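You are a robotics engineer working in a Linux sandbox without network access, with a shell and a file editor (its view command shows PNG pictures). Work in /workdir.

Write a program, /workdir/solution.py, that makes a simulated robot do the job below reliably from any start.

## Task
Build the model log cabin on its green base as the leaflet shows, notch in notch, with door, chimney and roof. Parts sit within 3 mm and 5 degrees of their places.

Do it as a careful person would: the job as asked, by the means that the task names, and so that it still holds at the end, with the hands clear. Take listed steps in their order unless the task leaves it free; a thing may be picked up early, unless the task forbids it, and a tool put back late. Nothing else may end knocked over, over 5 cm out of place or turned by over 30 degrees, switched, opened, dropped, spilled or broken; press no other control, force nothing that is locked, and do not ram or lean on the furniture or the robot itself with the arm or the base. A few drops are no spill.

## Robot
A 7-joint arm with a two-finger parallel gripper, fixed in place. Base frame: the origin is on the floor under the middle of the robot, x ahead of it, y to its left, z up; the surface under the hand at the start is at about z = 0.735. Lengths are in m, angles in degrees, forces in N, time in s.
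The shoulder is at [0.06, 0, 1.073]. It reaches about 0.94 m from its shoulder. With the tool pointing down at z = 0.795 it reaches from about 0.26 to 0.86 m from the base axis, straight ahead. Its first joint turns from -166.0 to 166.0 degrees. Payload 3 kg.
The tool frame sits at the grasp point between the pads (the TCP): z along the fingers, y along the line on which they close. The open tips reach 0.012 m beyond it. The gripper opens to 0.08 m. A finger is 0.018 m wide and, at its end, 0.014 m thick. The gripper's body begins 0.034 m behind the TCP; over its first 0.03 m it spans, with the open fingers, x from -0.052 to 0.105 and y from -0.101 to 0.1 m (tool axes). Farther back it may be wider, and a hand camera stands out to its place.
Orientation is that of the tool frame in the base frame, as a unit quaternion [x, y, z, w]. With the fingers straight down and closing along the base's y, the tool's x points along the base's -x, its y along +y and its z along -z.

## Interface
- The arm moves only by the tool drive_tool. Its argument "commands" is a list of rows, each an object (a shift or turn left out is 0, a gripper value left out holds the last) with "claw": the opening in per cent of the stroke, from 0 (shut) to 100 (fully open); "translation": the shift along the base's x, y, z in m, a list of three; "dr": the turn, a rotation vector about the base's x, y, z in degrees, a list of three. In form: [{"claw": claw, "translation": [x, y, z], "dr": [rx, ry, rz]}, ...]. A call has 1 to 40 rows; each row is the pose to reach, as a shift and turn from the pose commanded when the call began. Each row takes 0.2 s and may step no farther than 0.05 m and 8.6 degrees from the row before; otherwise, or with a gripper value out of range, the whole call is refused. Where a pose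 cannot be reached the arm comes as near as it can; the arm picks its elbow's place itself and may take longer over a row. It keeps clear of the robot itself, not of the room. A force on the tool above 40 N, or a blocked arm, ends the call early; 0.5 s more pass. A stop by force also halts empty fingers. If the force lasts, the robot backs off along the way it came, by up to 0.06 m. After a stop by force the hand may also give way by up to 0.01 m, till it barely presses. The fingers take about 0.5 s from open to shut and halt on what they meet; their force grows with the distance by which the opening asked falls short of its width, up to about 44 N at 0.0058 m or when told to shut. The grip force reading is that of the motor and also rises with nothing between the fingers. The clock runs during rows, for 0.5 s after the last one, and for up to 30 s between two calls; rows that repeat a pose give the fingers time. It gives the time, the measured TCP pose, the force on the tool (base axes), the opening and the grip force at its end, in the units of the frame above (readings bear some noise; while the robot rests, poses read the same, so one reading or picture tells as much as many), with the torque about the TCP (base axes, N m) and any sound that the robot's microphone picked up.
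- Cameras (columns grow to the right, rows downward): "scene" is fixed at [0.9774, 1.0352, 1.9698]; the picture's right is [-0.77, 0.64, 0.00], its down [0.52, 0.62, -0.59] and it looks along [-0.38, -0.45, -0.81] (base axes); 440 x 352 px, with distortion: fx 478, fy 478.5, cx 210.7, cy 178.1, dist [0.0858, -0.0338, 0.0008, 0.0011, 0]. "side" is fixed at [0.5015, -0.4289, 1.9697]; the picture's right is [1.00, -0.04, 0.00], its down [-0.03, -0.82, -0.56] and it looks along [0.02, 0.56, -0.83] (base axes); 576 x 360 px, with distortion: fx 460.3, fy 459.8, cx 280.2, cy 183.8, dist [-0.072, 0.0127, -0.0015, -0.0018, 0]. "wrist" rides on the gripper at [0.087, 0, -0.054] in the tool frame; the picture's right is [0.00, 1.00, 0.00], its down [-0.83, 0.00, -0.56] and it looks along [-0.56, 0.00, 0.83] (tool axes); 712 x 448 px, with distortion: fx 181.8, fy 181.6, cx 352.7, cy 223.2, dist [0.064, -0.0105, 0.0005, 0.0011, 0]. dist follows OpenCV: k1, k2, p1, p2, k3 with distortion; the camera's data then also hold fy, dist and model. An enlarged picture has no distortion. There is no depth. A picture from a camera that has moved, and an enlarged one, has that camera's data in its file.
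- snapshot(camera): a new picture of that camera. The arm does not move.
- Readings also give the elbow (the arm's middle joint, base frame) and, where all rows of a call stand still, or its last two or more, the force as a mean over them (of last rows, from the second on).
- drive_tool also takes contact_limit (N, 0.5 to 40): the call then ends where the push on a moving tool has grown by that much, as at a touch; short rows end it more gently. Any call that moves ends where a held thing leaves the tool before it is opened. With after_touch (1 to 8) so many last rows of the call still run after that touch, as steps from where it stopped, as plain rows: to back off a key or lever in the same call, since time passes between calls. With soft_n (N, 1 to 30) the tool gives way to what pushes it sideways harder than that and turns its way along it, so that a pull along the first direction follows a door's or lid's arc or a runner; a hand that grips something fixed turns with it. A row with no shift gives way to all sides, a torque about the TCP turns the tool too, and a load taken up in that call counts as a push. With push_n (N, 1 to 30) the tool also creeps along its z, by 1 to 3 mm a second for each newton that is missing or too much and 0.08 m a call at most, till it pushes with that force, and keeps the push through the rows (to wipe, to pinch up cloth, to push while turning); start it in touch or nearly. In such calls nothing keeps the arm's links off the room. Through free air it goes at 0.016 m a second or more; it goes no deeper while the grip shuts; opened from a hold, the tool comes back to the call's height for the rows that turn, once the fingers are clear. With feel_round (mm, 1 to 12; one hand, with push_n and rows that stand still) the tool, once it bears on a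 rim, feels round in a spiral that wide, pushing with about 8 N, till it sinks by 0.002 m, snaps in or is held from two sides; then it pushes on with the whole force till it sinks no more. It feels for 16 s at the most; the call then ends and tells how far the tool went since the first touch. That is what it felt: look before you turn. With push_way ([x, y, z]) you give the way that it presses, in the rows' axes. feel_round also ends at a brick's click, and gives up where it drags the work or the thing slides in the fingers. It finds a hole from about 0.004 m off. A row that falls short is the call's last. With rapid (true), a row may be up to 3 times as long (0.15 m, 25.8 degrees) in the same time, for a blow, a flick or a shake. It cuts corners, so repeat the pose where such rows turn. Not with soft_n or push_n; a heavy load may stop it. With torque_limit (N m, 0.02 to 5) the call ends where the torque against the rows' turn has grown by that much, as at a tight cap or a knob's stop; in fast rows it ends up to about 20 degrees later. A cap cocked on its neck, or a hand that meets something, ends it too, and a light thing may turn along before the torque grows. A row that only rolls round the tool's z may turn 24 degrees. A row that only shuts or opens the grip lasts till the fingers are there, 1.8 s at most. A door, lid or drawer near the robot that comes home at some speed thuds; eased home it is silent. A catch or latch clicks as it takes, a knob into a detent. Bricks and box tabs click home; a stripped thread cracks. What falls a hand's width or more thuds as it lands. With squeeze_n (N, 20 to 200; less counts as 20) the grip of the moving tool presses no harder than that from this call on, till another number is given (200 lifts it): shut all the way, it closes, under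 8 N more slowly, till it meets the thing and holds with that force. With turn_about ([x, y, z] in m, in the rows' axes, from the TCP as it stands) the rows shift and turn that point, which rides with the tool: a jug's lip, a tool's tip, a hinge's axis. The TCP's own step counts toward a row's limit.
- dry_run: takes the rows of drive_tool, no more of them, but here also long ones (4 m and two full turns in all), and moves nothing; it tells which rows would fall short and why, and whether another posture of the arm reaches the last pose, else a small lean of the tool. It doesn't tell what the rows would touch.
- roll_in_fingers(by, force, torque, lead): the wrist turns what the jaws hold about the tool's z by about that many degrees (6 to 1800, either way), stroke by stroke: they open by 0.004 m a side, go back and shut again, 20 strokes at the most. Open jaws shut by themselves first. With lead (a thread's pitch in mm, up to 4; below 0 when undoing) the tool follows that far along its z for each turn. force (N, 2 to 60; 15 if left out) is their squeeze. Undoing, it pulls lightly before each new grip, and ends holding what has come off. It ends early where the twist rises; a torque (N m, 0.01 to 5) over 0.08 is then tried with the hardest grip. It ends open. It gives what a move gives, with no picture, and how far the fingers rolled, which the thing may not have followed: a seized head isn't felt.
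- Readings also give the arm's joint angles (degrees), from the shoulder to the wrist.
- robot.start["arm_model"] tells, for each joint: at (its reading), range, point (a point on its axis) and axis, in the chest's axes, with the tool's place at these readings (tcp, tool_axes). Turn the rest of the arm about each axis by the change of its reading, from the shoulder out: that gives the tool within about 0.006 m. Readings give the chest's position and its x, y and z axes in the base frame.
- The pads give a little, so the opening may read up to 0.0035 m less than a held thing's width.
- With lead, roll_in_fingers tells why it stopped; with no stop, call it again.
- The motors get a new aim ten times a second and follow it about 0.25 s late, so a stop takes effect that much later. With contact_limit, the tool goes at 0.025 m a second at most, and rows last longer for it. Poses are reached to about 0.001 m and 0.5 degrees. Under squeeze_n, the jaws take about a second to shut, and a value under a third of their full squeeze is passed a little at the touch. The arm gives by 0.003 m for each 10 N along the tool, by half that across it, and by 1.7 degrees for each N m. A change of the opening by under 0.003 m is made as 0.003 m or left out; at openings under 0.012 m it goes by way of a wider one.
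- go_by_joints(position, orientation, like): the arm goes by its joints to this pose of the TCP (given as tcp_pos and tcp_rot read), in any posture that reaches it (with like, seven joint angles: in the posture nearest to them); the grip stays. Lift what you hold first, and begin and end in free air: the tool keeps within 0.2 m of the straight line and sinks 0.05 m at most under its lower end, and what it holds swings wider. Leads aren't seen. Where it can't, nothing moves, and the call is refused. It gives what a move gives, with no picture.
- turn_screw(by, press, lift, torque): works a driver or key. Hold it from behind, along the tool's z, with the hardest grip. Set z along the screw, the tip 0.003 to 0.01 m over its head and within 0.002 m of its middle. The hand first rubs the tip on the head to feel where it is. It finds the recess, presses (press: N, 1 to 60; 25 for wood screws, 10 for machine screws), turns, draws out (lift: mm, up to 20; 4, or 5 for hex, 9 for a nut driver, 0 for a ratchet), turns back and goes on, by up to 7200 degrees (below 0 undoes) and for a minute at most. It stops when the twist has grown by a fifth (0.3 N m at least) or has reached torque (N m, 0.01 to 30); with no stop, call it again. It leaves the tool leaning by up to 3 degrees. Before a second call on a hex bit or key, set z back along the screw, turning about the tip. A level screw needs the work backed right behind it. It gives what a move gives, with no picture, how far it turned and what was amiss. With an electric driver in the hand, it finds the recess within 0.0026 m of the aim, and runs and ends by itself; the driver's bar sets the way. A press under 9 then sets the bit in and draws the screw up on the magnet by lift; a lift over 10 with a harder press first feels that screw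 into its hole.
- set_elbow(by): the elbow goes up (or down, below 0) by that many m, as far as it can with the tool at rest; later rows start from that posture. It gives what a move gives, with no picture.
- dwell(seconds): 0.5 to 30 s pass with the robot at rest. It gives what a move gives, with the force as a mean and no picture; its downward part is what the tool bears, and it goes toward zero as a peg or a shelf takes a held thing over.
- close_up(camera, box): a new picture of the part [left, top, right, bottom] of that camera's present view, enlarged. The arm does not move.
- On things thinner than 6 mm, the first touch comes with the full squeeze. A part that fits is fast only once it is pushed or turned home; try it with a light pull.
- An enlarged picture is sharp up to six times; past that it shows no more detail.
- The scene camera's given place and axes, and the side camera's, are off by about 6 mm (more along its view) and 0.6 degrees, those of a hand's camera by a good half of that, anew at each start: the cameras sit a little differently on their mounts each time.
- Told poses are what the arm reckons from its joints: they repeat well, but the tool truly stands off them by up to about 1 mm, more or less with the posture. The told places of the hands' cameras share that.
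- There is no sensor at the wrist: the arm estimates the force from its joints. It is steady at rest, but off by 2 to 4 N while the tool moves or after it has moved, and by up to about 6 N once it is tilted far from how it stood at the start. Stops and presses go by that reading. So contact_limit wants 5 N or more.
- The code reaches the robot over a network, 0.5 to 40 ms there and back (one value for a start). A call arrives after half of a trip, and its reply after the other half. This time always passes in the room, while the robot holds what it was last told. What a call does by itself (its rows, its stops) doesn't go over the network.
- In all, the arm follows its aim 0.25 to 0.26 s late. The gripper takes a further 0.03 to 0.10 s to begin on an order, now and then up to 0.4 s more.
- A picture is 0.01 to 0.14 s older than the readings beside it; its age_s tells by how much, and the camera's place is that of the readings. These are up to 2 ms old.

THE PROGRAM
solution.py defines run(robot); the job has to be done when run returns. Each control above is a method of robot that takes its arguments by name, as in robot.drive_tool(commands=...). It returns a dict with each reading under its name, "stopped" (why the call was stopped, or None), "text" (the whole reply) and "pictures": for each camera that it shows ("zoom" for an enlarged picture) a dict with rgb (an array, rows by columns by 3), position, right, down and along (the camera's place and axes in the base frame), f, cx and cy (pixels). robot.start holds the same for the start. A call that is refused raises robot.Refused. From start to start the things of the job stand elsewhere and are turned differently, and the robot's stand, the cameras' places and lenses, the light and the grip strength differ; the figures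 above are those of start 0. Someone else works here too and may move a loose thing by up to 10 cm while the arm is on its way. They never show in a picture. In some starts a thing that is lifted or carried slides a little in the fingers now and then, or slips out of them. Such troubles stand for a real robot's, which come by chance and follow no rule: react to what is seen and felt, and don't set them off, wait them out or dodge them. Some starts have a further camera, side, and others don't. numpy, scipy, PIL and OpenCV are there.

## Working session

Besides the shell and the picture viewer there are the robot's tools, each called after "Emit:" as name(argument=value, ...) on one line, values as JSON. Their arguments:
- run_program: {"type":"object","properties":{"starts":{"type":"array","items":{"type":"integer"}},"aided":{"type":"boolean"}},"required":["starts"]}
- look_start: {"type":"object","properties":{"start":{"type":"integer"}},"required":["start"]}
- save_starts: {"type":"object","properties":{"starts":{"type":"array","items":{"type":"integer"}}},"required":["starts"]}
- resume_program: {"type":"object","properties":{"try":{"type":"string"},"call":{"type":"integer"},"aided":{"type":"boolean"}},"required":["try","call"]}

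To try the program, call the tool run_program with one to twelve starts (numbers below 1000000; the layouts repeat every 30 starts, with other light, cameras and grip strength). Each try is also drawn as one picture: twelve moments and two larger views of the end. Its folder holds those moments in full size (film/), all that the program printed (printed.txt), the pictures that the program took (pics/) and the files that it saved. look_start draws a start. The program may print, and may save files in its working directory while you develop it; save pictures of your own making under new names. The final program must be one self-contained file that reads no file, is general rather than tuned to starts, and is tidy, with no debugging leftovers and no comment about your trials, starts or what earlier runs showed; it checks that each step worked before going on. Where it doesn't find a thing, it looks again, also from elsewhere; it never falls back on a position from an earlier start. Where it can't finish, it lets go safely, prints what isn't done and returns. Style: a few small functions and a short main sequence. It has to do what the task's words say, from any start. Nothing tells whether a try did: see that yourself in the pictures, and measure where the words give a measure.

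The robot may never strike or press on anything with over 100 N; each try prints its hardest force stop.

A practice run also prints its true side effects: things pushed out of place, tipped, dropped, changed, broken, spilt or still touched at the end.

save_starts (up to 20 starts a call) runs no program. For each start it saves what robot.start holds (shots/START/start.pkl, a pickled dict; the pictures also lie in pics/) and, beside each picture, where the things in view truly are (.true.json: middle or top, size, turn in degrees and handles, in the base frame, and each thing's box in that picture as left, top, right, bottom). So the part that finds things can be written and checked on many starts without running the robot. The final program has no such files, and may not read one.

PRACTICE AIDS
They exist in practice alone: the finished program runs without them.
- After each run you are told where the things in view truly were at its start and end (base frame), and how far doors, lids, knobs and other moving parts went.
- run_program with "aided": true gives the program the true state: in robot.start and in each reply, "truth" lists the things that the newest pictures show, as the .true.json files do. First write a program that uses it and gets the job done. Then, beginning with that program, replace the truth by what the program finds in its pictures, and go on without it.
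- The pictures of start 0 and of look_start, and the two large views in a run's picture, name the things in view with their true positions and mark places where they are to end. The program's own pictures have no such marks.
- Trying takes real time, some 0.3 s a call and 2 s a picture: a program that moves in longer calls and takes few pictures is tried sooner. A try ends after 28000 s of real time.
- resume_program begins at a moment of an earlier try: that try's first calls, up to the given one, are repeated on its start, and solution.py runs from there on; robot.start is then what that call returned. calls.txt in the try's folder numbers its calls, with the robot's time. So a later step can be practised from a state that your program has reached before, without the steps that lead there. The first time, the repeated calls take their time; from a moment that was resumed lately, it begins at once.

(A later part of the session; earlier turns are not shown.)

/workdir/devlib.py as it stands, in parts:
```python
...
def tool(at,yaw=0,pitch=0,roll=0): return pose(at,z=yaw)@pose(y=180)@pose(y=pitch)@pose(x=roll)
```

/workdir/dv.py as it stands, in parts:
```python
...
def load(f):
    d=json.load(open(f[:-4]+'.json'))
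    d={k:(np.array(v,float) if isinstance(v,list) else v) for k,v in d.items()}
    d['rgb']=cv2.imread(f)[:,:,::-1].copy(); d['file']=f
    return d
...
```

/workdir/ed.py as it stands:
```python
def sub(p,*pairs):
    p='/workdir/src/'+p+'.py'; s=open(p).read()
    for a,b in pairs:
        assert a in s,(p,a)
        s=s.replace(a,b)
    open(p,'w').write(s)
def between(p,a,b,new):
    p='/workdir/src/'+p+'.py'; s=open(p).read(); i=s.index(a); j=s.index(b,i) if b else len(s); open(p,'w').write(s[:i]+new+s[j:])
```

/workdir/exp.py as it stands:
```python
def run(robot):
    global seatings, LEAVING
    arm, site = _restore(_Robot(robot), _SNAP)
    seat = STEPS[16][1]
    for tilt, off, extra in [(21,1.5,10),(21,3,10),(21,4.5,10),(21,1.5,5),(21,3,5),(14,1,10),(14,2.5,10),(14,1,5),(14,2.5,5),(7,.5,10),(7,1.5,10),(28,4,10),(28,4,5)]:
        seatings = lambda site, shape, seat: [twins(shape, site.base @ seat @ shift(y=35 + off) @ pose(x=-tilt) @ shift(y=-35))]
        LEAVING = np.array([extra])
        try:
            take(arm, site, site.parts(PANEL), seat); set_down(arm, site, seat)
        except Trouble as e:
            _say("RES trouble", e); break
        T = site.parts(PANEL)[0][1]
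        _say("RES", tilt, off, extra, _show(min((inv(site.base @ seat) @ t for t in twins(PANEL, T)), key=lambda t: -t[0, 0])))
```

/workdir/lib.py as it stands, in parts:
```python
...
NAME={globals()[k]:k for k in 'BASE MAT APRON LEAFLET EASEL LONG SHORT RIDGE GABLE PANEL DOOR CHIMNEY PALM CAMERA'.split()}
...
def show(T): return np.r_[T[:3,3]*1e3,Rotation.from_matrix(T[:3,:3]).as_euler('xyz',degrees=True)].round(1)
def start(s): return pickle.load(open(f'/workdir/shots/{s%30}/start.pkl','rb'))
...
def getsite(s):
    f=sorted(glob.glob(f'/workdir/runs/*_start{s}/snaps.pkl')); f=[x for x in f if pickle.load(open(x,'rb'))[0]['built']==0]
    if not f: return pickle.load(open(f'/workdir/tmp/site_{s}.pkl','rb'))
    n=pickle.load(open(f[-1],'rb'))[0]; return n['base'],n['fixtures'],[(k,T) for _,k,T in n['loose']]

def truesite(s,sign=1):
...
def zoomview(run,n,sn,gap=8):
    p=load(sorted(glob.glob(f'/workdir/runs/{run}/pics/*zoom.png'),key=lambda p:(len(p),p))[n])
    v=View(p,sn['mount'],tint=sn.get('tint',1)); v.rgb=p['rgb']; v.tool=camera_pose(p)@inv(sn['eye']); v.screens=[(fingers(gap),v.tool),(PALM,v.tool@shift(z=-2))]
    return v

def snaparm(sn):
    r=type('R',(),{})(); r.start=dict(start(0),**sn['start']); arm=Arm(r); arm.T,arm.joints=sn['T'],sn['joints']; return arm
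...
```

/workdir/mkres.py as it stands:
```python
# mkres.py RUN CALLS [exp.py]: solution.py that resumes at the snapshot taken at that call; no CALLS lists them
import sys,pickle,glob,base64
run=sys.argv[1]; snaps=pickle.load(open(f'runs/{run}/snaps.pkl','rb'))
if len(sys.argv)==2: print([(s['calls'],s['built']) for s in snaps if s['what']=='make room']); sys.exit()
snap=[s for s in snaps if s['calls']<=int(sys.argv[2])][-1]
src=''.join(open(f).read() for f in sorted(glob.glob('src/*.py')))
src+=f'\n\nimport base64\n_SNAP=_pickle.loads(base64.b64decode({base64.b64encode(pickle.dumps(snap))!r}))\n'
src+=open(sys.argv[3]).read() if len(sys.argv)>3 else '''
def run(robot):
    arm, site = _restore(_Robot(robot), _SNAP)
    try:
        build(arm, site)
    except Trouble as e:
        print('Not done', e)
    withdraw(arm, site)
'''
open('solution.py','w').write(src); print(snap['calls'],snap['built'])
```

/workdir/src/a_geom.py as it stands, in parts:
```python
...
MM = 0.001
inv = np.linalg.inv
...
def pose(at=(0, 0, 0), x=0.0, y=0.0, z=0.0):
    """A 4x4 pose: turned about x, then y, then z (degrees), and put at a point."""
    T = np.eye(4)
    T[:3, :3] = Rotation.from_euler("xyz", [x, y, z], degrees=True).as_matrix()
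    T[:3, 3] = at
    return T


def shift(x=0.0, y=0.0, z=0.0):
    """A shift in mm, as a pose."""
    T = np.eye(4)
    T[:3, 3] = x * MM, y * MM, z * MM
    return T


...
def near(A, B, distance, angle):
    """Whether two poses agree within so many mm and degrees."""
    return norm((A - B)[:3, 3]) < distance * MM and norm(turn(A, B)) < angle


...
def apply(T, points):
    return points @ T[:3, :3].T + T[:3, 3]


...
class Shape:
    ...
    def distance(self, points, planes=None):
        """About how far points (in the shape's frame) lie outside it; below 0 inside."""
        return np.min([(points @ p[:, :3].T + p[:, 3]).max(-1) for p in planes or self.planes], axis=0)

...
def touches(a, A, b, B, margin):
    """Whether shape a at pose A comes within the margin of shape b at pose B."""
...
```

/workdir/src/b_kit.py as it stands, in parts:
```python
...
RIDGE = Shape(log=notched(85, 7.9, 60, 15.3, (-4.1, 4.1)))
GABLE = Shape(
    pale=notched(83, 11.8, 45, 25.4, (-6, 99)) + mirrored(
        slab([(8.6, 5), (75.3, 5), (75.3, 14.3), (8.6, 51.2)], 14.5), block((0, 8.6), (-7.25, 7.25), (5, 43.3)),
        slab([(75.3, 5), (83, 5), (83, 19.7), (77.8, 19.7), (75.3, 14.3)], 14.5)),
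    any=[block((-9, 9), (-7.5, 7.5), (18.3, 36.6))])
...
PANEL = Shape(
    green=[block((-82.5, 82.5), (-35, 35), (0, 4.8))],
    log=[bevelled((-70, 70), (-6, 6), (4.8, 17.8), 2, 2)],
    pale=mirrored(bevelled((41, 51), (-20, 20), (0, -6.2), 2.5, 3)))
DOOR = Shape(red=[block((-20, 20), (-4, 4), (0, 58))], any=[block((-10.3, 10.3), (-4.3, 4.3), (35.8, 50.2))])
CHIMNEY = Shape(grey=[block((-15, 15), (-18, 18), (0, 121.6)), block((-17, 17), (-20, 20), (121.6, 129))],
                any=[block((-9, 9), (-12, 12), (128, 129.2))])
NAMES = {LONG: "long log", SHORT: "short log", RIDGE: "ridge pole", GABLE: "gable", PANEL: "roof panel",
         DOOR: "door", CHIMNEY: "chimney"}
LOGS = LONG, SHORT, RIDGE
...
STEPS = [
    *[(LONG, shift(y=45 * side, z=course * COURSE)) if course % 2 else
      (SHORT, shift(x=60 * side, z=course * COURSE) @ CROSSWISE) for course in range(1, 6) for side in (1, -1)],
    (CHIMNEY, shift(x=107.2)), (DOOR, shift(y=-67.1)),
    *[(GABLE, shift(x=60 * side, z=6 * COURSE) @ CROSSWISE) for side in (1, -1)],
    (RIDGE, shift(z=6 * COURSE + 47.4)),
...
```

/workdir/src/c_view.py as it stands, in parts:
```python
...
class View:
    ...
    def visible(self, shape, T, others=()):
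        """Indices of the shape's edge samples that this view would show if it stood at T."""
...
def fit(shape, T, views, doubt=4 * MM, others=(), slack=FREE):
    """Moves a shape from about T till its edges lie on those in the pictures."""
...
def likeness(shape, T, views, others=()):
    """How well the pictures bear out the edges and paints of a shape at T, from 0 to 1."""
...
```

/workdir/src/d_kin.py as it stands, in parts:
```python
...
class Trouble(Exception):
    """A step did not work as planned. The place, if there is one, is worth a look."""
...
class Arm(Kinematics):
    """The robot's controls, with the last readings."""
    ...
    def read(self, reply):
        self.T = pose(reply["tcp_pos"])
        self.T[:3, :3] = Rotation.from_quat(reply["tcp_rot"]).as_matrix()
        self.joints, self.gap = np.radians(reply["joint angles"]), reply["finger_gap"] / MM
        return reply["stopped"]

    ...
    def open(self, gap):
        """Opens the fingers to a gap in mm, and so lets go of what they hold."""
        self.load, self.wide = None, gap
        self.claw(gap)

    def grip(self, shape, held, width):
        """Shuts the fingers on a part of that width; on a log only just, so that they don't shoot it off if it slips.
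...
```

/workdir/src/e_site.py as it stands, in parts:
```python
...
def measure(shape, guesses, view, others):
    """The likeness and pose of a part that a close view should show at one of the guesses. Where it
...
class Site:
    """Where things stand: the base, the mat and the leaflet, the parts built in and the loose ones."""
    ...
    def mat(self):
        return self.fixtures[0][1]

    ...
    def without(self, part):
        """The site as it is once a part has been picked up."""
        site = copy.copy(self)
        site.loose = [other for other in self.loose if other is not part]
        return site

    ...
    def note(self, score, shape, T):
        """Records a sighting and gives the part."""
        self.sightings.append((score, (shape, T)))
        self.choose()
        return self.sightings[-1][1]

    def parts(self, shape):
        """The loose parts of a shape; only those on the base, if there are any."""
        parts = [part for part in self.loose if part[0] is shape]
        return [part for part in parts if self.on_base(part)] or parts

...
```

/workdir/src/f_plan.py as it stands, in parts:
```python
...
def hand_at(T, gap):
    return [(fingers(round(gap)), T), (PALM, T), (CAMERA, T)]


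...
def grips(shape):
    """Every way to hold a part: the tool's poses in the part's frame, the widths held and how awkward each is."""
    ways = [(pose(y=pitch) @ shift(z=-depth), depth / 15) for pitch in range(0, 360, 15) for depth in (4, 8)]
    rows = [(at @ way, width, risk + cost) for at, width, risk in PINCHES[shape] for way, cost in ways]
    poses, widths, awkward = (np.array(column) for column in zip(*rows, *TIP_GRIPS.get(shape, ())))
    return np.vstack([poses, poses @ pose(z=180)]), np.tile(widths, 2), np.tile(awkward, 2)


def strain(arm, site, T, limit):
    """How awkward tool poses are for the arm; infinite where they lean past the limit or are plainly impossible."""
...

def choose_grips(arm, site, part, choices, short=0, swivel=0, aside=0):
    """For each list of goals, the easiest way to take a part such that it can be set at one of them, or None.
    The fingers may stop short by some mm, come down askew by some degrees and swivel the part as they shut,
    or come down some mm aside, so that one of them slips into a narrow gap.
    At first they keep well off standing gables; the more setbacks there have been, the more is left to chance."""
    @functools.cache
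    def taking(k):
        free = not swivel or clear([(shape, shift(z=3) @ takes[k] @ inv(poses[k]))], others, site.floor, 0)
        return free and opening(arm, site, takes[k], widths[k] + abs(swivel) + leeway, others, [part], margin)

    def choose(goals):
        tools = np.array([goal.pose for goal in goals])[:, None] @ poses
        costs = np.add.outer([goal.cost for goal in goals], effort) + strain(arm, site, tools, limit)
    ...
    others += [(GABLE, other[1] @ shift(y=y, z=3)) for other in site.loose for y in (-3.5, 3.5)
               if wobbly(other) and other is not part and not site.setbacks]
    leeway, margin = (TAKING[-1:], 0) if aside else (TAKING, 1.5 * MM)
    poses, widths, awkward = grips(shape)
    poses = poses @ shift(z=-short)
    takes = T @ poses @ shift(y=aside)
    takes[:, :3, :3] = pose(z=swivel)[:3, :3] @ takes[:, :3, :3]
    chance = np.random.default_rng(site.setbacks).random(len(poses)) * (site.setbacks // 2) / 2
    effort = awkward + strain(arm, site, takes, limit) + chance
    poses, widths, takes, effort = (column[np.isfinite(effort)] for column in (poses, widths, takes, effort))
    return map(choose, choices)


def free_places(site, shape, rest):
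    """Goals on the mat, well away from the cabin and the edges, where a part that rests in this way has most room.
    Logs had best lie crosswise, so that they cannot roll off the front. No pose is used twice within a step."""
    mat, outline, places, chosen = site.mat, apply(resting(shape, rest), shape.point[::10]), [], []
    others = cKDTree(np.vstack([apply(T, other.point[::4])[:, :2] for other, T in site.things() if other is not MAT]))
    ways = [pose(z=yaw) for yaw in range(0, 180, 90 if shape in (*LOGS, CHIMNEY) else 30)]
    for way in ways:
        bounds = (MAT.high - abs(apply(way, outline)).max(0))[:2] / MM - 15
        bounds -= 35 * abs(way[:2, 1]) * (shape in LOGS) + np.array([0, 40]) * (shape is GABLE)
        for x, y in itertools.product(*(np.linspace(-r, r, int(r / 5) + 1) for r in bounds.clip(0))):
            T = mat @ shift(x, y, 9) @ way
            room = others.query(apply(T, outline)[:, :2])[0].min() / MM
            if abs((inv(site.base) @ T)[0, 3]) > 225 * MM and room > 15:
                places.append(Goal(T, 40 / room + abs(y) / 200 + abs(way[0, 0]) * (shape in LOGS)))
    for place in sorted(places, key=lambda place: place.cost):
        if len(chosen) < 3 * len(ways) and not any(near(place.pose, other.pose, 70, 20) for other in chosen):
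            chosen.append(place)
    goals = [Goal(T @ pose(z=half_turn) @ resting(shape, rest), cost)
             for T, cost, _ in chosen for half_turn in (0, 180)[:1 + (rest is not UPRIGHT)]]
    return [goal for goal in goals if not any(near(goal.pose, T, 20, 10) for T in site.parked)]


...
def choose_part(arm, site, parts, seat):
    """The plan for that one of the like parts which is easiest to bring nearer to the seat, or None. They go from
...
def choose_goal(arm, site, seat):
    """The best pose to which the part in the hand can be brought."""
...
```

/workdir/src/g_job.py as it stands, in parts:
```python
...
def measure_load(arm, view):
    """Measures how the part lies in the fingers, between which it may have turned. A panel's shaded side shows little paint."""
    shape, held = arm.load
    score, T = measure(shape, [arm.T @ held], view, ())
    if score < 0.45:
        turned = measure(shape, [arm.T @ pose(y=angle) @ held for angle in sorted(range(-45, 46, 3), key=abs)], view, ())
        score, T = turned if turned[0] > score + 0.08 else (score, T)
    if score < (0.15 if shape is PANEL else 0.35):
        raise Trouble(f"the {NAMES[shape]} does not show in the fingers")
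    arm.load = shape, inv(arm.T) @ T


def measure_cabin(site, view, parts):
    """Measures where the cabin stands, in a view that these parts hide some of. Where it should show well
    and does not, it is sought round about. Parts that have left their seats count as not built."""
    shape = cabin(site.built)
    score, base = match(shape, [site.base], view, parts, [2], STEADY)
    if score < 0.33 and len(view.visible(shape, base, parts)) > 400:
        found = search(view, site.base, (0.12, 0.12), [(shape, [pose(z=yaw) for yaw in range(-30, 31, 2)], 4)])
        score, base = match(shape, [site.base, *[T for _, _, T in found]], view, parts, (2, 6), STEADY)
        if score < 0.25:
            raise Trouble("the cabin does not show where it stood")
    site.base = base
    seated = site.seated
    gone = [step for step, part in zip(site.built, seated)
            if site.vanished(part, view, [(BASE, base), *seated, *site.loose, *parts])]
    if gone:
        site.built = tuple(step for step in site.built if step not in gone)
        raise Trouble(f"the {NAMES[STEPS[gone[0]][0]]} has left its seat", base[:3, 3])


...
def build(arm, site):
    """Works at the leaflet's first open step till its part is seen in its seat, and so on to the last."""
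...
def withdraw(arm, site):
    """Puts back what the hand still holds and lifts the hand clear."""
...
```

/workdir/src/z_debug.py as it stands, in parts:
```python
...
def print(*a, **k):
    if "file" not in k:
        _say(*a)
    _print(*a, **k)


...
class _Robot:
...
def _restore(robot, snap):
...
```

```bash
cd /workdir; export OMP_NUM_THREADS=1 OPENBLAS_NUM_THREADS=1; nproc; python - <<'E'
calls={int(l.split()[0]):(float(l.split()[1]),l.split()[-1][:2]) for l in open('runs/073_start277/calls.txt') if l.strip()}
for c in (281,430,470,478,517,525,575,583,622,630,666):
    print(c,[(round(calls[k][0]-calls[k-1][0],1),calls[k][1]) if calls[k][1]!='dr' else round(calls[k][0]-calls[k-1][0],1) for k in range(c+1,min(c+10,679))])
E
cat > t110.py <<'E'
from lib import *
run='073_start277'
sn=pickle.load(open('tmp/sn277.pkl','rb')); B=sn['base']
v=zoomview(run,73,sn,52)
best=measure(CHIMNEY,[B@shift(479.2,-23.1,-12)@pose(z=10.2)@pose(y=90)],v,())
print(best[0],show(inv(B)@best[1]))
for depth in (4,8):
  held=inv(shift(z=65)@pose(y=-120)@shift(z=-depth)@pose(z=180)); print(show(inv(held)))
  v=zoomview(run,75,sn,36)
  T=v.tool@held; print('nominal',likeness(CHIMNEY,T,[v]),len(v.visible(CHIMNEY,T)), 'cam dist',CHIMNEY.distance(apply(inv(T),v.T[:3,3][None])))
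  for d in (.6,1.5,4):
    F=fit(CHIMNEY,T,[v],d*MM); print(d,likeness(CHIMNEY,F,[v]),show(inv(v.tool)@F@inv(held)))
  sc,T=measure(CHIMNEY,[v.tool@held],v,()); print('plain',sc,show(inv(v.tool)@T@inv(held)))
  sc,T=measure(CHIMNEY,[v.tool@pose(y=a)@held for a in sorted(range(-45,46,3),key=abs)],v,()); print('turned',sc,show(inv(v.tool)@T@inv(held)))
eye=(sn['eye'])[:3,3]
for sh in NAMES:
    P,W,A=grips(sh); d=sh.distance((P@np.r_[eye,1])[:,:3])/MM
    ok=np.array([not any(touches(*m,sh,np.eye(4),1.5*MM) for m in hand_at(P[k],W[k]+7)) if d[k]<60 else True for k in range(len(P))]) if sh not in LOGS else np.ones(len(P),bool)
    print(NAMES[sh],len(P),sorted(collections.Counter((d[ok&(d<60)]//5*5).astype(int).tolist()).items()))
    if sh is CHIMNEY:
        for k in np.flatnonzero(ok&(d<75)): print('   ',show(P[k]),W[k],round(A[k],2),round(d[k]))
E
timeout 100 python t110.py
```

```text
1
281 [1.8, 1.4, 1.3, 1.0, 1.3, (0.0, 'cl'), 1.7, (2.2, 'go'), (1.5, 'go')]
430 [1.2, 1.5, 0.9, 0.9, 1.1, 3.6, 3.8, 4.5, 1.7]
470 [1.2, 1.4, 1.0, 0.9, 1.1, 0.9, 0.9, (0.0, 'cl'), 1.2]
478 [1.2, 1.5, 0.9, 0.9, 1.1, 3.6, 3.8, 4.7, 1.5]
517 [1.2, 1.4, 1.0, 0.9, 1.1, 1.0, 0.9, (0.0, 'cl'), 1.1]
525 [1.1, 1.5, 1.0, 0.9, 1.1, 3.6, 3.9, 4.8, 1.7]
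575 [1.2, 1.6, 0.9, 0.9, 1.1, 1.0, 0.9, (0.0, 'cl'), 1.1]
583 [1.1, 1.5, 1.0, 0.9, 1.1, 3.6, 3.7, 4.8, 1.7]
622 [1.2, 1.6, 1.0, 0.9, 1.1, 0.9, 0.9, (0.0, 'cl'), 1.2]
630 [1.2, 1.6, 0.9, 0.9, 1.1, 3.6, 3.8, 4.7, 1.8]
666 [1.2, 1.4, 1.0, 0.9, 1.1, 1.1, (2.5, 'go'), 5.8, 1.7]
0.6899860356862844 [479.4 -23.1 -12.1   3.4  89.   13.5]
[  3.5  -0.   67.  180.   60.    0. ]
nominal 0.03015784266699645 66 cam dist [0.07953665]
0.6 0.10440166609587272 [  3.8  -0.5  -2.6  -2.1 -13.2   1.6]
1.5 0.10582387958457333 [ 5.4 -0.1 -5.9 -3.  -8.3  2.3]
4 0.10166247648799802 [ 6.5  0.1 -6.1 -3.  -8.4  2.1]
plain 0.10582387958457333 [ 5.4 -0.1 -5.9 -3.  -8.3  2.3]
turned 0.23696924719797535 [ -1.8  -2.6   7.1   6.8 -56.4  -3.4]
[  6.9   0.   69.  180.   60.    0. ]
nominal 0.03969682162351578 70 cam dist [0.08300075]
0.6 0.10896348836999378 [  4.1  -1.1  -2.4  -2.5 -11.2   2.1]
1.5 0.10655569093398093 [ 5.3 -0.5 -7.6 -3.4 -3.7  2.5]
4 0.10686642075251025 [-0.1 -1.7 -2.3 -3.6  6.9  3.8]
plain 0.10896348836999378 [  4.1  -1.1  -2.4  -2.5 -11.2   2.1]
turned 0.23555014208582065 [  0.7  -2.6   6.1   6.7 -56.2  -3.4]
long log 38032 [(-10, 320), (-5, 960), (0, 160), (5, 1396), (10, 476), (15, 240), (20, 1632), (25, 552), (30, 2328), (35, 192), (40, 1704), (45, 1752), (50, 1320), (55, 2448)]
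short log 24208 [(-5, 496), (0, 80), (5, 1008), (10, 144), (15, 64), (20, 1088), (25, 504), (30, 1224), (35, 176), (40, 1360), (45, 1464), (50, 840), (55, 1776)]
ridge pole 31104 [(-5, 432), (0, 720), (5, 48), (10, 1104), (15, 432), (20, 888), (25, 696), (30, 512), (35, 1936), (40, 264), (45, 1368), (50, 1816), (55, 1800)]
gable 1864 [(10, 2), (15, 6), (20, 38), (25, 68), (30, 28), (35, 8), (40, 36), (45, 58), (50, 54), (55, 32)]
roof panel 696 [(10, 2), (20, 4), (25, 4), (30, 4), (40, 2), (45, 8), (50, 10), (55, 6)]
door 1632 [(35, 4), (40, 14), (45, 36), (50, 78), (55, 64)]
chimney 576 [(10, 2), (15, 10), (20, 2), (30, 12), (35, 24), (40, 24), (45, 4), (50, 4), (55, 16)]
    [  0.   0. 101.   0.   0.   0.] 36 0.27 72
    [ 0.  0. 97.  0.  0.  0.] 36 0.53 72
    [ -3.9   0.  104.    0.   75.    0. ] 36 0.27 18
    [ -7.7   0.  102.9   0.   75.    0. ] 36 0.53 21
    [ -4.   0. 105.  -0.  90.   0.] 36 0.27 42
    [ -8.   0. 105.  -0.  90.   0.] 36 0.53 46
    [ -3.9   0.  106.  180.   75.  180. ] 36 0.27 62
    [ -7.7   0.  107.1 180.   75.  180. ] 36 0.53 66
    [ -0.   0. 109. 180.   0. 180.] 36 0.27 70
    [ -0.   0. 113. 180.   0. 180.] 36 0.53 70
    [  1.    0.  108.9 180.  -15.  180. ] 36 0.27 53
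    [  2.    0.  108.5 180.  -30.  180. ] 36 0.27 68
    [  4.    0.  111.9 180.  -30.  180. ] 36 0.53 72
    [  3.9   0.  106.  180.  -75.  180. ] 36 0.27 74
    [  4.   0. 105.   0. -90.   0.] 36 0.27 62
    [  8.   0. 105.   0. -90.   0.] 36 0.53 62
    [  3.9   0.  104.    0.  -75.    0. ] 36 0.27 60
    [  7.7   0.  102.9   0.  -75.    0. ] 36 0.53 64
    [  0.   0. 101.   0.   0.  90.] 30 0.27 69
    [ 0.  0. 97.  0.  0. 90.] 30 0.53 69
    [ -0.   -3.9 104.    0.   75.   90. ] 30 0.27 15
    [ -0.   -7.7 102.9   0.   75.   90. ] 30 0.53 18
    [ -0.  -4. 105. -90.  90.   0.] 30 0.27 39
    [ -0.  -8. 105. -90.  90.   0.] 30 0.53 43
    [  -0.    -3.9  106.  -180.    75.   -90. ] 30 0.27 59
    [  -0.    -7.7  107.1 -180.    75.   -90. ] 30 0.53 63
    [  -0.    -3.5  107.  -180.    60.   -90. ] 30 0.27 73
    [ -0.  -0. 109. 180.   0. -90.] 30 0.27 67
    [ -0.  -0. 113. 180.   0. -90.] 30 0.53 67
    [   0.     1.   108.9 -180.   -15.   -90. ] 30 0.27 53
    [   0.     2.   108.5 -180.   -30.   -90. ] 30 0.27 68
    [   0.     4.   111.9 -180.   -30.   -90. ] 30 0.53 72
    [   0.     3.9  106.  -180.   -75.   -90. ] 30 0.27 74
    [  0.   4. 105.  90. -90.   0.] 30 0.27 62
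    [  0.   8. 105.  90. -90.   0.] 30 0.53 62
    [  0.    3.9 104.    0.  -75.   90. ] 30 0.27 57
    [  0.    7.7 102.9   0.  -75.   90. ] 30 0.53 61
    [  0.    3.5 103.    0.  -60.   90. ] 30 0.27 73
    [ 0.  0. 61.  0.  0.  0.] 36 0.86 72
    [ 0.  0. 57.  0.  0.  0.] 36 1.13 72
    [-3.5  0.  63.   0.  60.   0. ] 36 0.86 38
    [-6.9  0.  61.   0.  60.   0. ] 36 1.13 40
    [-3.9  0.  64.   0.  75.   0. ] 36 0.86 33
    [-7.7  0.  62.9  0.  75.   0. ] 36 1.13 34
    [-4.  0. 65. -0. 90.  0.] 36 0.86 42
    [-8.  0. 65. -0. 90.  0.] 36 1.13 46
    [ -3.9   0.   66.  180.   75.  180. ] 36 0.86 62
    [ -7.7   0.   67.1 180.   75.  180. ] 36 1.13 66
    [ -0.   0.  69. 180.   0. 180.] 36 0.86 70
    [ -0.   0.  73. 180.   0. 180.] 36 1.13 70
    [  3.5   0.   67.  180.  -60.  180. ] 36 0.86 39
    [  6.9   0.   69.  180.  -60.  180. ] 36 1.13 41
    [  3.9   0.   66.  180.  -75.  180. ] 36 0.86 34
    [  7.7   0.   67.1 180.  -75.  180. ] 36 1.13 35
    [  4.   0.  65.   0. -90.   0.] 36 0.86 40
    [  8.   0.  65.   0. -90.   0.] 36 1.13 44
    [  3.9   0.   64.    0.  -75.    0. ] 36 0.86 60
    [  7.7   0.   62.9   0.  -75.    0. ] 36 1.13 64
    [ 0.  0. 61.  0.  0. 90.] 30 0.86 69
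    [ 0.  0. 57.  0.  0. 90.] 30 1.13 69
    [-0.  -3.5 63.  -0.  60.  90. ] 30 0.86 38
    [-0.  -6.9 61.  -0.  60.  90. ] 30 1.13 40
    [-0.  -3.9 64.   0.  75.  90. ] 30 0.86 33
    [-0.  -7.7 62.9  0.  75.  90. ] 30 1.13 34
    [ -0.  -4.  65. -90.  90.   0.] 30 0.86 39
    [ -0.  -8.  65. -90.  90.   0.] 30 1.13 43
    [  -0.    -3.9   66.  -180.    75.   -90. ] 30 0.86 59
    [  -0.    -7.7   67.1 -180.    75.   -90. ] 30 1.13 63
    [  -0.    -3.5   67.  -180.    60.   -90. ] 30 0.86 75
    [ -0.  -0.  69. 180.   0. -90.] 30 0.86 67
    [ -0.  -0.  73. 180.   0. -90.] 30 1.13 67
    [   0.     3.5   67.  -180.   -60.   -90. ] 30 0.86 39
    [   0.     6.9   69.  -180.   -60.   -90. ] 30 1.13 41
    [   0.     3.9   66.  -180.   -75.   -90. ] 30 0.86 34
    [   0.     7.7   67.1 -180.   -75.   -90. ] 30 1.13 35
    [  0.   4.  65.  90. -90.   0.] 30 0.86 37
    [  0.   8.  65.  90. -90.   0.] 30 1.13 41
    [  0.    3.9  64.    0.  -75.   90. ] 30 0.86 57
    [  0.    7.7  62.9   0.  -75.   90. ] 30 1.13 61
    [  0.    3.5  63.    0.  -60.   90. ] 30 0.86 73
    [ 0.  0. 16.  0.  0.  0.] 36 2.94 72
    [ 0.  0. 12.  0.  0.  0.] 36 3.21 72
    [-1.   0.  16.1  0.  15.   0. ] 36 2.94 57
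    [-2.1  0.  12.3  0.  15.   0. ] 36 3.21 61
    [-2.   0.  16.5  0.  30.   0. ] 36 2.94 73
    [-4.  0. 20. -0. 90.  0.] 36 2.94 67
    [-8.  0. 20. -0. 90.  0.] 36 3.21 67
    [ -3.9   0.   21.  180.   75.  180. ] 36 2.94 62
    [ -7.7   0.   22.1 180.   75.  180. ] 36 3.21 66
    [ -0.   0.  24. 180.   0. 180.] 36 2.94 70
    [ -0.   0.  28. 180.   0. 180.] 36 3.21 70
    [  3.9   0.   21.  180.  -75.  180. ] 36 2.94 16
    [  7.7   0.   22.1 180.  -75.  180. ] 36 3.21 19
    [  4.   0.  20.   0. -90.   0.] 36 2.94 40
    [  8.   0.  20.   0. -90.   0.] 36 3.21 44
    [  3.9   0.   19.    0.  -75.    0. ] 36 2.94 60
    [  7.7   0.   17.9   0.  -75.    0. ] 36 3.21 64
    [ 0.  0. 16.  0.  0. 90.] 30 2.94 69
    [ 0.  0. 12.  0.  0. 90.] 30 3.21 69
    [-0.  -1.  16.1 -0.  15.  90. ] 30 2.94 57
    [-0.  -2.1 12.3 -0.  15.  90. ] 30 3.21 61
    [-0.  -2.  16.5 -0.  30.  90. ] 30 2.94 73
    [ -0.  -4.  20. -90.  90.   0.] 30 2.94 67
    [ -0.  -8.  20. -90.  90.   0.] 30 3.21 67
    [  -0.    -3.9   21.  -180.    75.   -90. ] 30 2.94 59
    [  -0.    -7.7   22.1 -180.    75.   -90. ] 30 3.21 63
    [  -0.    -3.5   22.  -180.    60.   -90. ] 30 2.94 75
    [ -0.  -0.  24. 180.   0. -90.] 30 2.94 67
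    [ -0.  -0.  28. 180.   0. -90.] 30 3.21 67
    [   0.     7.7   22.1 -180.   -75.   -90. ] 30 3.21 16
    [  0.   4.  20.  90. -90.   0.] 30 2.94 37
    [  0.   8.  20.  90. -90.   0.] 30 3.21 41
    [  0.    3.9  19.    0.  -75.   90. ] 30 2.94 57
    [  0.    7.7  17.9   0.  -75.   90. ] 30 3.21 61
    [  0.    3.5  18.    0.  -60.   90. ] 30 2.94 73
    [  0.   0. 101.   0.   0. 180.] 36 0.27 72
    [  0.   0.  97.   0.   0. 180.] 36 0.53 72
    [ -3.9   0.  104.    0.  -75.  180. ] 36 0.27 60
    [ -7.7   0.  102.9   0.  -75.  180. ] 36 0.53 64
    [ -4.   0. 105. 180. -90.   0.] 36 0.27 62
    [ -8.   0. 105. 180. -90.   0.] 36 0.53 62
    [ -3.9   0.  106.  180.  -75.    0. ] 36 0.27 74
    [ -2.    0.  108.5 180.  -30.    0. ] 36 0.27 68
    [ -4.    0.  111.9 180.  -30.    0. ] 36 0.53 72
    [ -1.    0.  108.9 180.  -15.    0. ] 36 0.27 53
    [ -0.   0. 109. 180.   0.   0.] 36 0.27 70
    [ -0.   0. 113. 180.   0.   0.] 36 0.53 70
    [   3.9    0.   106.  -180.    75.     0. ] 36 0.27 62
    [   7.7    0.   107.1 -180.    75.     0. ] 36 0.53 66
    [  4.   0. 105. 180.  90.   0.] 36 0.27 42
    [  8.   0. 105. 180.  90.   0.] 36 0.53 46
    [  3.9   0.  104.   -0.   75.  180. ] 36 0.27 18
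    [  7.7   0.  102.9  -0.   75.  180. ] 36 0.53 21
    [  0.   0. 101.   0.   0. -90.] 30 0.27 69
    [  0.   0.  97.   0.   0. -90.] 30 0.53 69
    [ -0.   -3.5 103.    0.  -60.  -90. ] 30 0.27 73
    [ -0.   -3.9 104.    0.  -75.  -90. ] 30 0.27 57
    [ -0.   -7.7 102.9   0.  -75.  -90. ] 30 0.53 61
    [ -0.  -4. 105. -90. -90.   0.] 30 0.27 62
    [ -0.  -8. 105. -90. -90.   0.] 30 0.53 62
    [ -0.   -3.9 106.  180.  -75.   90. ] 30 0.27 74
    [ -0.   -2.  108.5 180.  -30.   90. ] 30 0.27 68
    [ -0.   -4.  111.9 180.  -30.   90. ] 30 0.53 72
    [ -0.   -1.  108.9 180.  -15.   90. ] 30 0.27 53
    [ -0.  -0. 109. 180.   0.  90.] 30 0.27 67
    [ -0.  -0. 113. 180.   0.  90.] 30 0.53 67
    [  0.    3.5 107.  180.   60.   90. ] 30 0.27 73
    [   0.     3.9  106.  -180.    75.    90. ] 30 0.27 59
    [   0.     7.7  107.1 -180.    75.    90. ] 30 0.53 63
    [  0.   4. 105.  90.  90.   0.] 30 0.27 39
    [  0.   8. 105.  90.  90.   0.] 30 0.53 43
    [  0.    3.9 104.   -0.   75.  -90. ] 30 0.27 15
    [  0.    7.7 102.9  -0.   75.  -90. ] 30 0.53 18
    [  0.   0.  61.   0.   0. 180.] 36 0.86 72
    [  0.   0.  57.   0.   0. 180.] 36 1.13 72
    [ -3.9   0.   64.    0.  -75.  180. ] 36 0.86 60
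    [ -7.7   0.   62.9   0.  -75.  180. ] 36 1.13 64
    [ -4.   0.  65. 180. -90.   0.] 36 0.86 40
    [ -8.   0.  65. 180. -90.   0.] 36 1.13 44
    [ -3.9   0.   66.  180.  -75.    0. ] 36 0.86 34
    [ -7.7   0.   67.1 180.  -75.    0. ] 36 1.13 35
    [ -3.5   0.   67.  180.  -60.    0. ] 36 0.86 39
    [ -6.9   0.   69.  180.  -60.    0. ] 36 1.13 41
    [ -0.   0.  69. 180.   0.   0.] 36 0.86 70
    [ -0.   0.  73. 180.   0.   0.] 36 1.13 70
    [   3.9    0.    66.  -180.    75.     0. ] 36 0.86 62
    [   7.7    0.    67.1 -180.    75.     0. ] 36 1.13 66
    [  4.   0.  65. 180.  90.   0.] 36 0.86 42
    [  8.   0.  65. 180.  90.   0.] 36 1.13 46
    [  3.9   0.   64.   -0.   75.  180. ] 36 0.86 33
    [  7.7   0.   62.9  -0.   75.  180. ] 36 1.13 34
    [  3.5   0.   63.   -0.   60.  180. ] 36 0.86 38
    [  6.9   0.   61.   -0.   60.  180. ] 36 1.13 40
    [  0.   0.  61.   0.   0. -90.] 30 0.86 69
    [  0.   0.  57.   0.   0. -90.] 30 1.13 69
    [ -0.   -3.5  63.    0.  -60.  -90. ] 30 0.86 73
    [ -0.   -3.9  64.    0.  -75.  -90. ] 30 0.86 57
    [ -0.   -7.7  62.9   0.  -75.  -90. ] 30 1.13 61
    [ -0.  -4.  65. -90. -90.   0.] 30 0.86 37
    [ -0.  -8.  65. -90. -90.   0.] 30 1.13 41
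    [ -0.   -3.9  66.  180.  -75.   90. ] 30 0.86 34
    [ -0.   -7.7  67.1 180.  -75.   90. ] 30 1.13 35
    [ -0.   -3.5  67.  180.  -60.   90. ] 30 0.86 39
    [ -0.   -6.9  69.  180.  -60.   90. ] 30 1.13 41
    [ -0.  -0.  69. 180.   0.  90.] 30 0.86 67
    [ -0.  -0.  73. 180.   0.  90.] 30 1.13 67
    [  0.    3.5  67.  180.   60.   90. ] 30 0.86 75
    [   0.     3.9   66.  -180.    75.    90. ] 30 0.86 59
    [   0.     7.7   67.1 -180.    75.    90. ] 30 1.13 63
    [ 0.  4. 65. 90. 90.  0.] 30 0.86 39
    [ 0.  8. 65. 90. 90.  0.] 30 1.13 43
    [  0.    3.9  64.   -0.   75.  -90. ] 30 0.86 33
    [  0.    7.7  62.9  -0.   75.  -90. ] 30 1.13 34
    [  0.    3.5  63.    0.   60.  -90. ] 30 0.86 38
    [  0.    6.9  61.    0.   60.  -90. ] 30 1.13 40
    [  0.   0.  16.   0.   0. 180.] 36 2.94 72
    [  0.   0.  12.   0.   0. 180.] 36 3.21 72
    [ -3.9   0.   19.    0.  -75.  180. ] 36 2.94 60
    [ -7.7   0.   17.9   0.  -75.  180. ] 36 3.21 64
    [ -4.   0.  20. 180. -90.   0.] 36 2.94 40
    [ -8.   0.  20. 180. -90.   0.] 36 3.21 44
    [ -3.9   0.   21.  180.  -75.    0. ] 36 2.94 16
    [ -7.7   0.   22.1 180.  -75.    0. ] 36 3.21 19
    [ -0.   0.  24. 180.   0.   0.] 36 2.94 70
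    [ -0.   0.  28. 180.   0.   0.] 36 3.21 70
    [   3.9    0.    21.  -180.    75.     0. ] 36 2.94 62
    [   7.7    0.    22.1 -180.    75.     0. ] 36 3.21 66
    [  4.   0.  20. 180.  90.   0.] 36 2.94 67
    [  8.   0.  20. 180.  90.   0.] 36 3.21 67
    [  2.    0.   16.5   0.   30.  180. ] 36 2.94 73
    [  1.    0.   16.1   0.   15.  180. ] 36 2.94 57
    [  2.1   0.   12.3   0.   15.  180. ] 36 3.21 61
    [  0.   0.  16.   0.   0. -90.] 30 2.94 69
    [  0.   0.  12.   0.   0. -90.] 30 3.21 69
    [ -0.   -3.5  18.    0.  -60.  -90. ] 30 2.94 73
    [ -0.   -3.9  19.    0.  -75.  -90. ] 30 2.94 57
    [ -0.   -7.7  17.9   0.  -75.  -90. ] 30 3.21 61
    [ -0.  -4.  20. -90. -90.   0.] 30 2.94 37
    [ -0.  -8.  20. -90. -90.   0.] 30 3.21 41
    [ -0.   -7.7  22.1 180.  -75.   90. ] 30 3.21 16
    [ -0.  -0.  24. 180.   0.  90.] 30 2.94 67
    [ -0.  -0.  28. 180.   0.  90.] 30 3.21 67
    [  0.    3.5  22.  180.   60.   90. ] 30 2.94 75
    [   0.     3.9   21.  -180.    75.    90. ] 30 2.94 59
    [   0.     7.7   22.1 -180.    75.    90. ] 30 3.21 63
    [ 0.  4. 20. 90. 90.  0.] 30 2.94 67
    [ 0.  8. 20. 90. 90.  0.] 30 3.21 67
    [  0.    2.   16.5   0.   30.  -90. ] 30 2.94 73
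    [  0.    1.   16.1   0.   15.  -90. ] 30 2.94 57
    [  0.    2.1  12.3   0.   15.  -90. ] 30 3.21 61
```

```bash
cd /workdir; export OMP_NUM_THREADS=1 OPENBLAS_NUM_THREADS=1; cat > tmp/e.py <<'E'
from ed import *
sub('f_plan',
('''    At first they keep well off standing gables; the more setbacks there have been, the more is left to chance."""''',
 '''    At first they keep well off standing gables, and the chimney is not held where it blocks the camera's view;
    the more setbacks there have been, the more is left to chance."""'''),
('''    effort = awkward + strain(arm, site, takes, limit) + chance
''','''    effort = awkward + strain(arm, site, takes, limit) + chance
    if shape is CHIMNEY and not site.setbacks:
        effort[shape.distance((poses @ arm.eye)[:, :3, 3]) < 0.05] = np.inf
'''))
sub('g_job',
('''    """Measures how the part lies in the fingers, between which it may have turned. A panel's shaded side shows little paint."""''',
 '''    """Measures how the part lies in the fingers, between which it may have turned. A turn that shows only faintly
    counts if it leaves the part flat against the pads. A panel's shaded side shows little paint."""'''),
('''        score, T = turned if turned[0] > score + 0.08 else (score, T)
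''','''        flat = shape in LOGS or abs((inv(arm.T) @ turned[1])[1, :3] @ held[1, :3]) > np.cos(np.radians(5))
        score, T = turned if turned[0] > max(score + 0.08, 0 if flat else 0.5) else (score, T)
'''),
('''    and does not, it is sought round about. Parts that have left their seats count as not built."""''',
 '''    and does not, it is sought round about; a mere glimpse corrects its place by no more than a little.
    Parts that have left their seats count as not built."""'''),
('''            raise Trouble("the cabin does not show where it stood")
    site.base = base
''','''            raise Trouble("the cabin does not show where it stood")
    elif score < 0.33 and not near(base, site.base, 4, 2):
        base = site.base
    site.base = base
'''))
E
python tmp/e.py; diff -r old/src_073 src; cat > t111.py <<'E'
from lib import *
sn=pickle.load(open('tmp/sn277.pkl','rb'))
new=choose_grips
src=open('old/src_073/f_plan.py').read(); a=src.index('def choose_grips'); exec(src[a:src.index('def free_places')]); old=choose_grips
for s in range(30):
    try: B,fx,loose=getsite(s)
    except Exception as e: print(s,'none'); continue
    S=Site(B); S.fixtures=[(globals()[n],T) for n,T in fx]; S.built=tuple(range(10))
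    for n,T in loose:
        if n not in('LONG','SHORT'): S.note(1,globals()[n],T)
    r=type('R',(),{})(); r.start=start(s); arm=Arm(r)
    if not S.parts(CHIMNEY): print(s,'no chimney'); continue
    out=[]
    for choose_grips in (old,new):
        t=time.time(); p=choose_part(arm,S,S.parts(CHIMNEY),STEPS[10][1])
        d=p and CHIMNEY.distance((p.grip@arm.eye)[None,:3,3])[0]
        out.append(p and (round(p.cost,1),show(p.grip).tolist(),round(d/MM),round(time.time()-t,1)))
        if p and d>.05: break
    print(s,show(inv(B)@S.parts(CHIMNEY)[0][1])[:3],*out,flush=True)
E
timeout 150 python t111.py | sed 's/np.float64//g'
```

```text
diff -r old/src_073/f_plan.py src/f_plan.py
95c95,96
<     At first they keep well off standing gables; the more setbacks there have been, the more is left to chance."""
---
>     At first they keep well off standing gables, and the chimney is not held where it blocks the camera's view;
>     the more setbacks there have been, the more is left to chance."""
119a121,122
>     if shape is CHIMNEY and not site.setbacks:
>         effort[shape.distance((poses @ arm.eye)[:, :3, 3]) < 0.05] = np.inf
diff -r old/src_073/g_job.py src/g_job.py
175c175,176
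<     """Measures how the part lies in the fingers, between which it may have turned. A panel's shaded side shows little paint."""
---
>     """Measures how the part lies in the fingers, between which it may have turned. A turn that shows only faintly
>     counts if it leaves the part flat against the pads. A panel's shaded side shows little paint."""
180c181,182
<         score, T = turned if turned[0] > score + 0.08 else (score, T)
---
>         flat = shape in LOGS or abs((inv(arm.T) @ turned[1])[1, :3] @ held[1, :3]) > np.cos(np.radians(5))
>         score, T = turned if turned[0] > max(score + 0.08, 0 if flat else 0.5) else (score, T)
188c190,191
<     and does not, it is sought round about. Parts that have left their seats count as not built."""
---
>     and does not, it is sought round about; a mere glimpse corrects its place by no more than a little.
>     Parts that have left their seats count as not built."""
195a199,200
>     elif score < 0.33 and not near(base, site.base, 4, 2):
>         base = site.base
0 [409.4  33.  -17.9] ((0.3), [-0.0, 0.0, 109.0, 180.0, 0.0, 180.0], 69, 0.0)
1 [441.9  44.3 -17.6] ((1.0), [0.0, 1.0, 108.9, 180.0, 15.0, 90.0], 79, 0.0)
2 [428.6  29.2 -18. ] ((0.3), [-0.0, 0.0, 109.0, 180.0, 0.0, 180.0], 70, 0.0)
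3 [450.   78.3 -17.9] ((0.3), [-0.0, 0.0, 109.0, 180.0, 0.0, 180.0], 70, 0.0)
4 [448.1  80.6 -18. ] ((1.8), [-2.0, 0.0, 108.5, 180.0, 30.0, 180.0], 86, 0.0)
5 [378.   69.9 -18. ] ((0.3), [-0.0, 0.0, 109.0, 180.0, 0.0, 180.0], 69, 0.0)
6 [447.2  47.5 -16.8] ((0.3), [-0.0, -0.0, 109.0, 180.0, 0.0, 90.0], 67, 0.0)
7 no chimney
8 [440.3  81.  -18. ] ((0.3), [-0.0, -0.0, 109.0, 180.0, 0.0, -90.0], 66, 0.0)
9 [444.   47.5 -18. ] ((1.0), [0.0, 1.0, 108.9, -180.0, -15.0, -90.0], 53, 0.1)
10 [463.5  52.4 -11.9] ((2.3), [-3.9, 0.0, 64.0, 0.0, -75.0, 180.0], 60, 0.6)
11 none
12 [422.8  71.2 -17.8] ((2.2), [0.0, 2.0, 108.5, 180.0, 30.0, 90.0], 83, 0.3)
13 [376.3  48.1 -17.7] ((0.3), [-0.0, 0.0, 109.0, 180.0, 0.0, 180.0], 69, 0.0)
14 none
15 [442.   69.4 -17.9] ((1.0), [-1.0, 0.0, 108.9, 180.0, 15.0, 180.0], 82, 0.0)
16 [432.2  80.3 -17.9] ((2.1), [0.0, 2.0, 108.5, -180.0, -30.0, -90.0], 68, 0.0)
17 [409.7  29.8 -17.7] ((0.3), [-0.0, 0.0, 109.0, 180.0, 0.0, 180.0], 69, 0.0)
18 [472.6  -5.4 -12. ] ((1.0), [-4.0, 0.0, 105.0, 180.0, -90.0, 0.0], 62, 0.6)
19 [393.   61.1 -17.9] ((0.3), [-0.0, 0.0, 109.0, 180.0, 0.0, 180.0], 69, 0.0)
20 none
21 [382.6  83.7 -17.2] ((0.3), [-0.0, -0.0, 109.0, 180.0, 0.0, -90.0], 67, 0.0)
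22 [446.7  47.4 -17.8] ((0.3), [-0.0, 0.0, 109.0, 180.0, 0.0, 180.0], 69, 0.0)
23 none
24 [395.8  31.  -17.7] ((0.3), [-0.0, -0.0, 109.0, 180.0, 0.0, 90.0], 67, 0.0)
25 none
26 [477.4 -22.5 -12. ] ((1.7), [-3.9, 0.0, 104.0, 0.0, -75.0, 180.0], 60, 0.7)
27 none
28 none
29 [436.6  42.1 -16.5] ((0.4), [-0.0, -0.0, 109.0, 180.0, 0.0, -90.0], 66, 0.0)
```

```bash
cd /workdir; export OMP_NUM_THREADS=1 OPENBLAS_NUM_THREADS=1; cat > t112.py <<'E'
from lib import *
run='073_start277'
sn=pickle.load(open('tmp/sn277.pkl','rb')); B=sn['base']
S=Site(B); S.fixtures=[(globals()[n],T) for n,T in sn['fixtures']]; S.built=tuple(range(10))
for sh,T in truesite(7).loose:
    if sh in (GABLE,PANEL): S.note(1,sh,T)
S.note(1,DOOR,S.mat@shift(-392.5,101.5,9)); S.note(1,RIDGE,pose((.57,.219,.752),z=-45))
v=zoomview(run,73,sn,52); S.note(1,CHIMNEY,measure(CHIMNEY,[B@shift(479.2,-23.1,-12)@pose(z=10.2)@pose(y=90)],v,())[1])
sn['loose']=[(1,NAME[a],T) for a,T in S.loose]; print([(n,show(inv(B)@T).tolist()) for _,n,T in sn['loose']])
pickle.dump([sn],open(f'runs/{run}/snaps.pkl','wb'))
arm=snaparm(sn)
for S.setbacks in (0,1):
    t=time.time(); p=choose_part(arm,S,S.parts(CHIMNEY),STEPS[10][1])
    print(p and (p.cost,show(p.grip),show(inv(B)@p.tool),CHIMNEY.distance((p.grip@arm.eye)[None,:3,3])),time.time()-t)
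    if p:
        arm.load,arm.width=(CHIMNEY,inv(p.grip)),p.width; print('  goal',show(inv(B)@choose_goal(arm,S.without(p.part),STEPS[10][1]))); arm.load=None
E
timeout 150 python t112.py; sed -n 120,157p src/z_debug.py; grep -n -B2 -A12 "CHIMNEY\|chimney" runs/*_start{7,37,67,97,127,157,187,217}/log.txt 2>/dev/null | grep -i "plan\|load chim\|take" | tail -20 | cut -c1-220
```

```text
[('GABLE', [252.5, 29.6, -6.8, -0.0, 0.0, -0.1]), ('PANEL', [-379.9, -93.4, -12.3, 0.0, 0.0, 89.9]), ('GABLE', [251.9, 79.8, -6.8, -0.0, 0.0, -0.1]), ('PANEL', [408.4, -145.5, -12.3, -0.0, -0.0, -72.1]), ('DOOR', [-380.5, 53.4, -18.0, -0.0, 0.0, -0.1]), ('RIDGE', [318.9, -18.7, -10.6, -0.0, 0.0, -0.1]), ('CHIMNEY', [479.4, -23.1, -12.1, 3.4, 89.0, 13.5])]
(np.float64(0.9183133122060081), array([ -4.,   0., 105., 180., -90.,   0.]), array([ 582.7,   -4.6,   -6.2, -179.9,   -1. ,   10.1]), array([0.0622])) 0.6834990978240967
  goal [-230.2 -107.8   -1.   177.9   90.   -92.3]
(np.float64(3.4782074636066334), array([ -3.5,   0. ,  67. , 180. , -60. ,   0. ]), array([ 545.3,  -11.3,   -7.4, -179.9,   29. ,   10.2]), array([0.03902459])) 0.07640266418457031
  goal [107.2   0.    0.    0.    0.  180. ]

class _Robot:
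    def __init__(self, robot):
        self._r, self.start, self.Refused = robot, robot.start, robot.Refused

    def __getattr__(self, name):
        def call(**k):
            _S["calls"] += 1
            try:
                reply = getattr(self._r, name)(**k)
            except self.Refused as e:
                _say("  ! refused", name, str(e)[:60], np.round(k.get("like", []), 0).tolist(), np.round(k.get("position", []), 3).tolist())
                raise
            if "joint angles" in reply and name != "close_up":
                with open("moves.txt", "a") as f:
                    _print(f"c{_S['calls']}", name[:5], reply["t"], reply["joint angles"], np.round(k.get("like", []), 0).tolist(),
                           reply["tcp_pos"], reply["contact_force"], reply["finger_gap"], file=f)
            if reply.get("stopped") or "sound" in reply["text"].lower():
                _say("  !", name, str(reply.get("stopped"))[:70], reply.get("contact_force"), reply.get("finger_gap"),
                     [line[:80] for line in reply["text"].splitlines() if "sound" in line.lower()])
            return reply
        return call


def _restore(robot, snap):
    robot.start = dict(robot.start, **snap["start"], pictures={"wrist": dict(snap["lens"], rgb=np.zeros(snap["size"]))})
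    arm = Arm(robot)
    arm.eye, arm.mount, arm.tint = snap["eye"], snap["mount"], snap.get("tint", 1)
    site = Site(snap["base"])
    site.fixtures, site.built = [(globals()[k], pose((*T[:2, 3], site.floor), z=yaw_of(T))) for k, T in snap["fixtures"]], tuple(range(snap["built"]))
    for sc, k, T in snap["loose"]:
        site.note(sc, globals()[k], T)
    _S["B"], _S["calls"] = site.base, snap["calls"]
    return arm, site


def run(robot):
    _run(_Robot(robot))
runs/028_start7/log.txt-120-c330 take door 0.41 [-380.    48.    33.2  179.9    0.2  -89.9] [ -0.   4.  52. 180.   0.  90.] 
runs/028_start7/log.txt-129-c352 take gable 0.84 [216.2  30.3  22.2 179.8   0.1   0. ] [-36.   0.  29. 180.   0.   0.] 
runs/040_start37/log.txt-26-c44 take long log 0.31 [-228.2 -119.8   -2.1 -177.5    0.2   -0. ] [ -0.   0.   4. 180.   0.   0.] 
runs/040_start37/log.txt:162:c350 take chimney 3.45 [ 544.9  -11.5   -7.7 -180.    29.2   10.2] [ -3.5   0.   67.  180.  -60.    0. ] 
runs/040_start37/log.txt:163:c355 load chimney 0.73 [479.  -23.2  28.8 -20.9  89.5 -10.4] [-0.  -0.4 -0.8 -0.2 -0.3 -0.1] pic94
runs/040_start37/log.txt:164:c360 load chimney 0.74 [108.5   0.2  23.8   0.3  -0.2 180. ] [-0.9  0.2 -0.3  0.2  0.2 -0.1] pic95
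runs/040_start37/log.txt-171-c373 take door 0.4 [-380.1   48.3   33.6  179.9    0.2  -90. ] [ -0.  -4.  52. 180.   0. -90.] 
runs/040_start37/log.txt-197-c414 take gable 0.87 [ 288.5   79.7   22.9 -179.9    0.1   -0. ] [ 36.   0.  29. 180.   0.   0.] 
runs/040_start37/log.txt-236-c473 take roof panel 1.01 [ 408.1 -145.3    6.9 -179.8    0.3  -72.4] [ -0.   0.  19. 180.   0. 180.] 
runs/040_start37/log.txt-247-c496 take roof panel 1.78 [-380.7  -95.    11.2  179.2  -15.    90.2] [ -2.1   0.   22.7 180.  -15.    0. ] 
runs/040_start37/log.txt-251-c510 take roof panel 1.77 [-380.7  -97.4   10.9 -179.9  -14.5   86.7] [ -2.1   0.   22.7 180.  -15.    0. ] 
runs/048_start127/log.txt-26-c65 take long log 0.31 [-228.   -70.1   -2.3  179.1    0.1   -0.1] [ -0.   0.   4. 180.   0.   0.] 
runs/051_start217/log.txt-27-c35 take long log 0.34 [-505.   -53.7  -10.8  179.8    0.2  -82. ] [ -0.   0.   4. 180.   0. 180.] 
runs/051_start217/log.txt:161:c278 take chimney 3.47 [544.1 -10.8  -7.4 180.   29.1  10.1] [ -3.5   0.   67.  180.  -60.    0. ] 
runs/051_start217/log.txt:162:c283 load chimney 0.5 [478.  -22.3  30.3   8.9  89.8  19. ] [-1.1 -0.3 -0.8 -0.2 -0.7  0.2] pic75
runs/051_start217/log.txt:164:c288 load chimney 0.77 [ 107.2    1.    23.9   -0.1   -0.2 -179.9] [-1.1  0.9 -0.  -0.1  0.3 -0.5] pic76
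runs/051_start217/log.txt-170-c301 take door 0.41 [-380.2   48.    34.2  179.9    0.6  -90. ] [ -0.  -4.  52. 180.   0. -90.] 
runs/051_start217/log.txt-197-c344 take gable 0.85 [287.6  79.7  23.  180.    0.1   0. ] [ 36.   0.  29. 180.   0.   0.] 
runs/051_start217/log.txt-225-c386 take roof panel 1.13 [-379.9  -93.1    7.   179.7    0.6   90.1] [ -0.   0.  19. 180.   0.   0.] 
runs/051_start217/log.txt-236-c407 take roof panel 1.75 [ 406.8 -143.2   10.4 -179.8  -14.6  -72.4] [  2.1   0.   22.7 180.  -15.  180. ] 
```

```bash
cd /workdir; cat > exp_go.py <<'E'

def run(robot):
    arm, site = _restore(_Robot(robot), _SNAP)
    del STEPS[11:]
    site.setbacks = 1
    try:
        build(arm, site)
    except Trouble as e:
        print('Not done', e)
    withdraw(arm, site)
E
python mkres.py 073_start277 1 exp_go.py
```

```text
0 10
```

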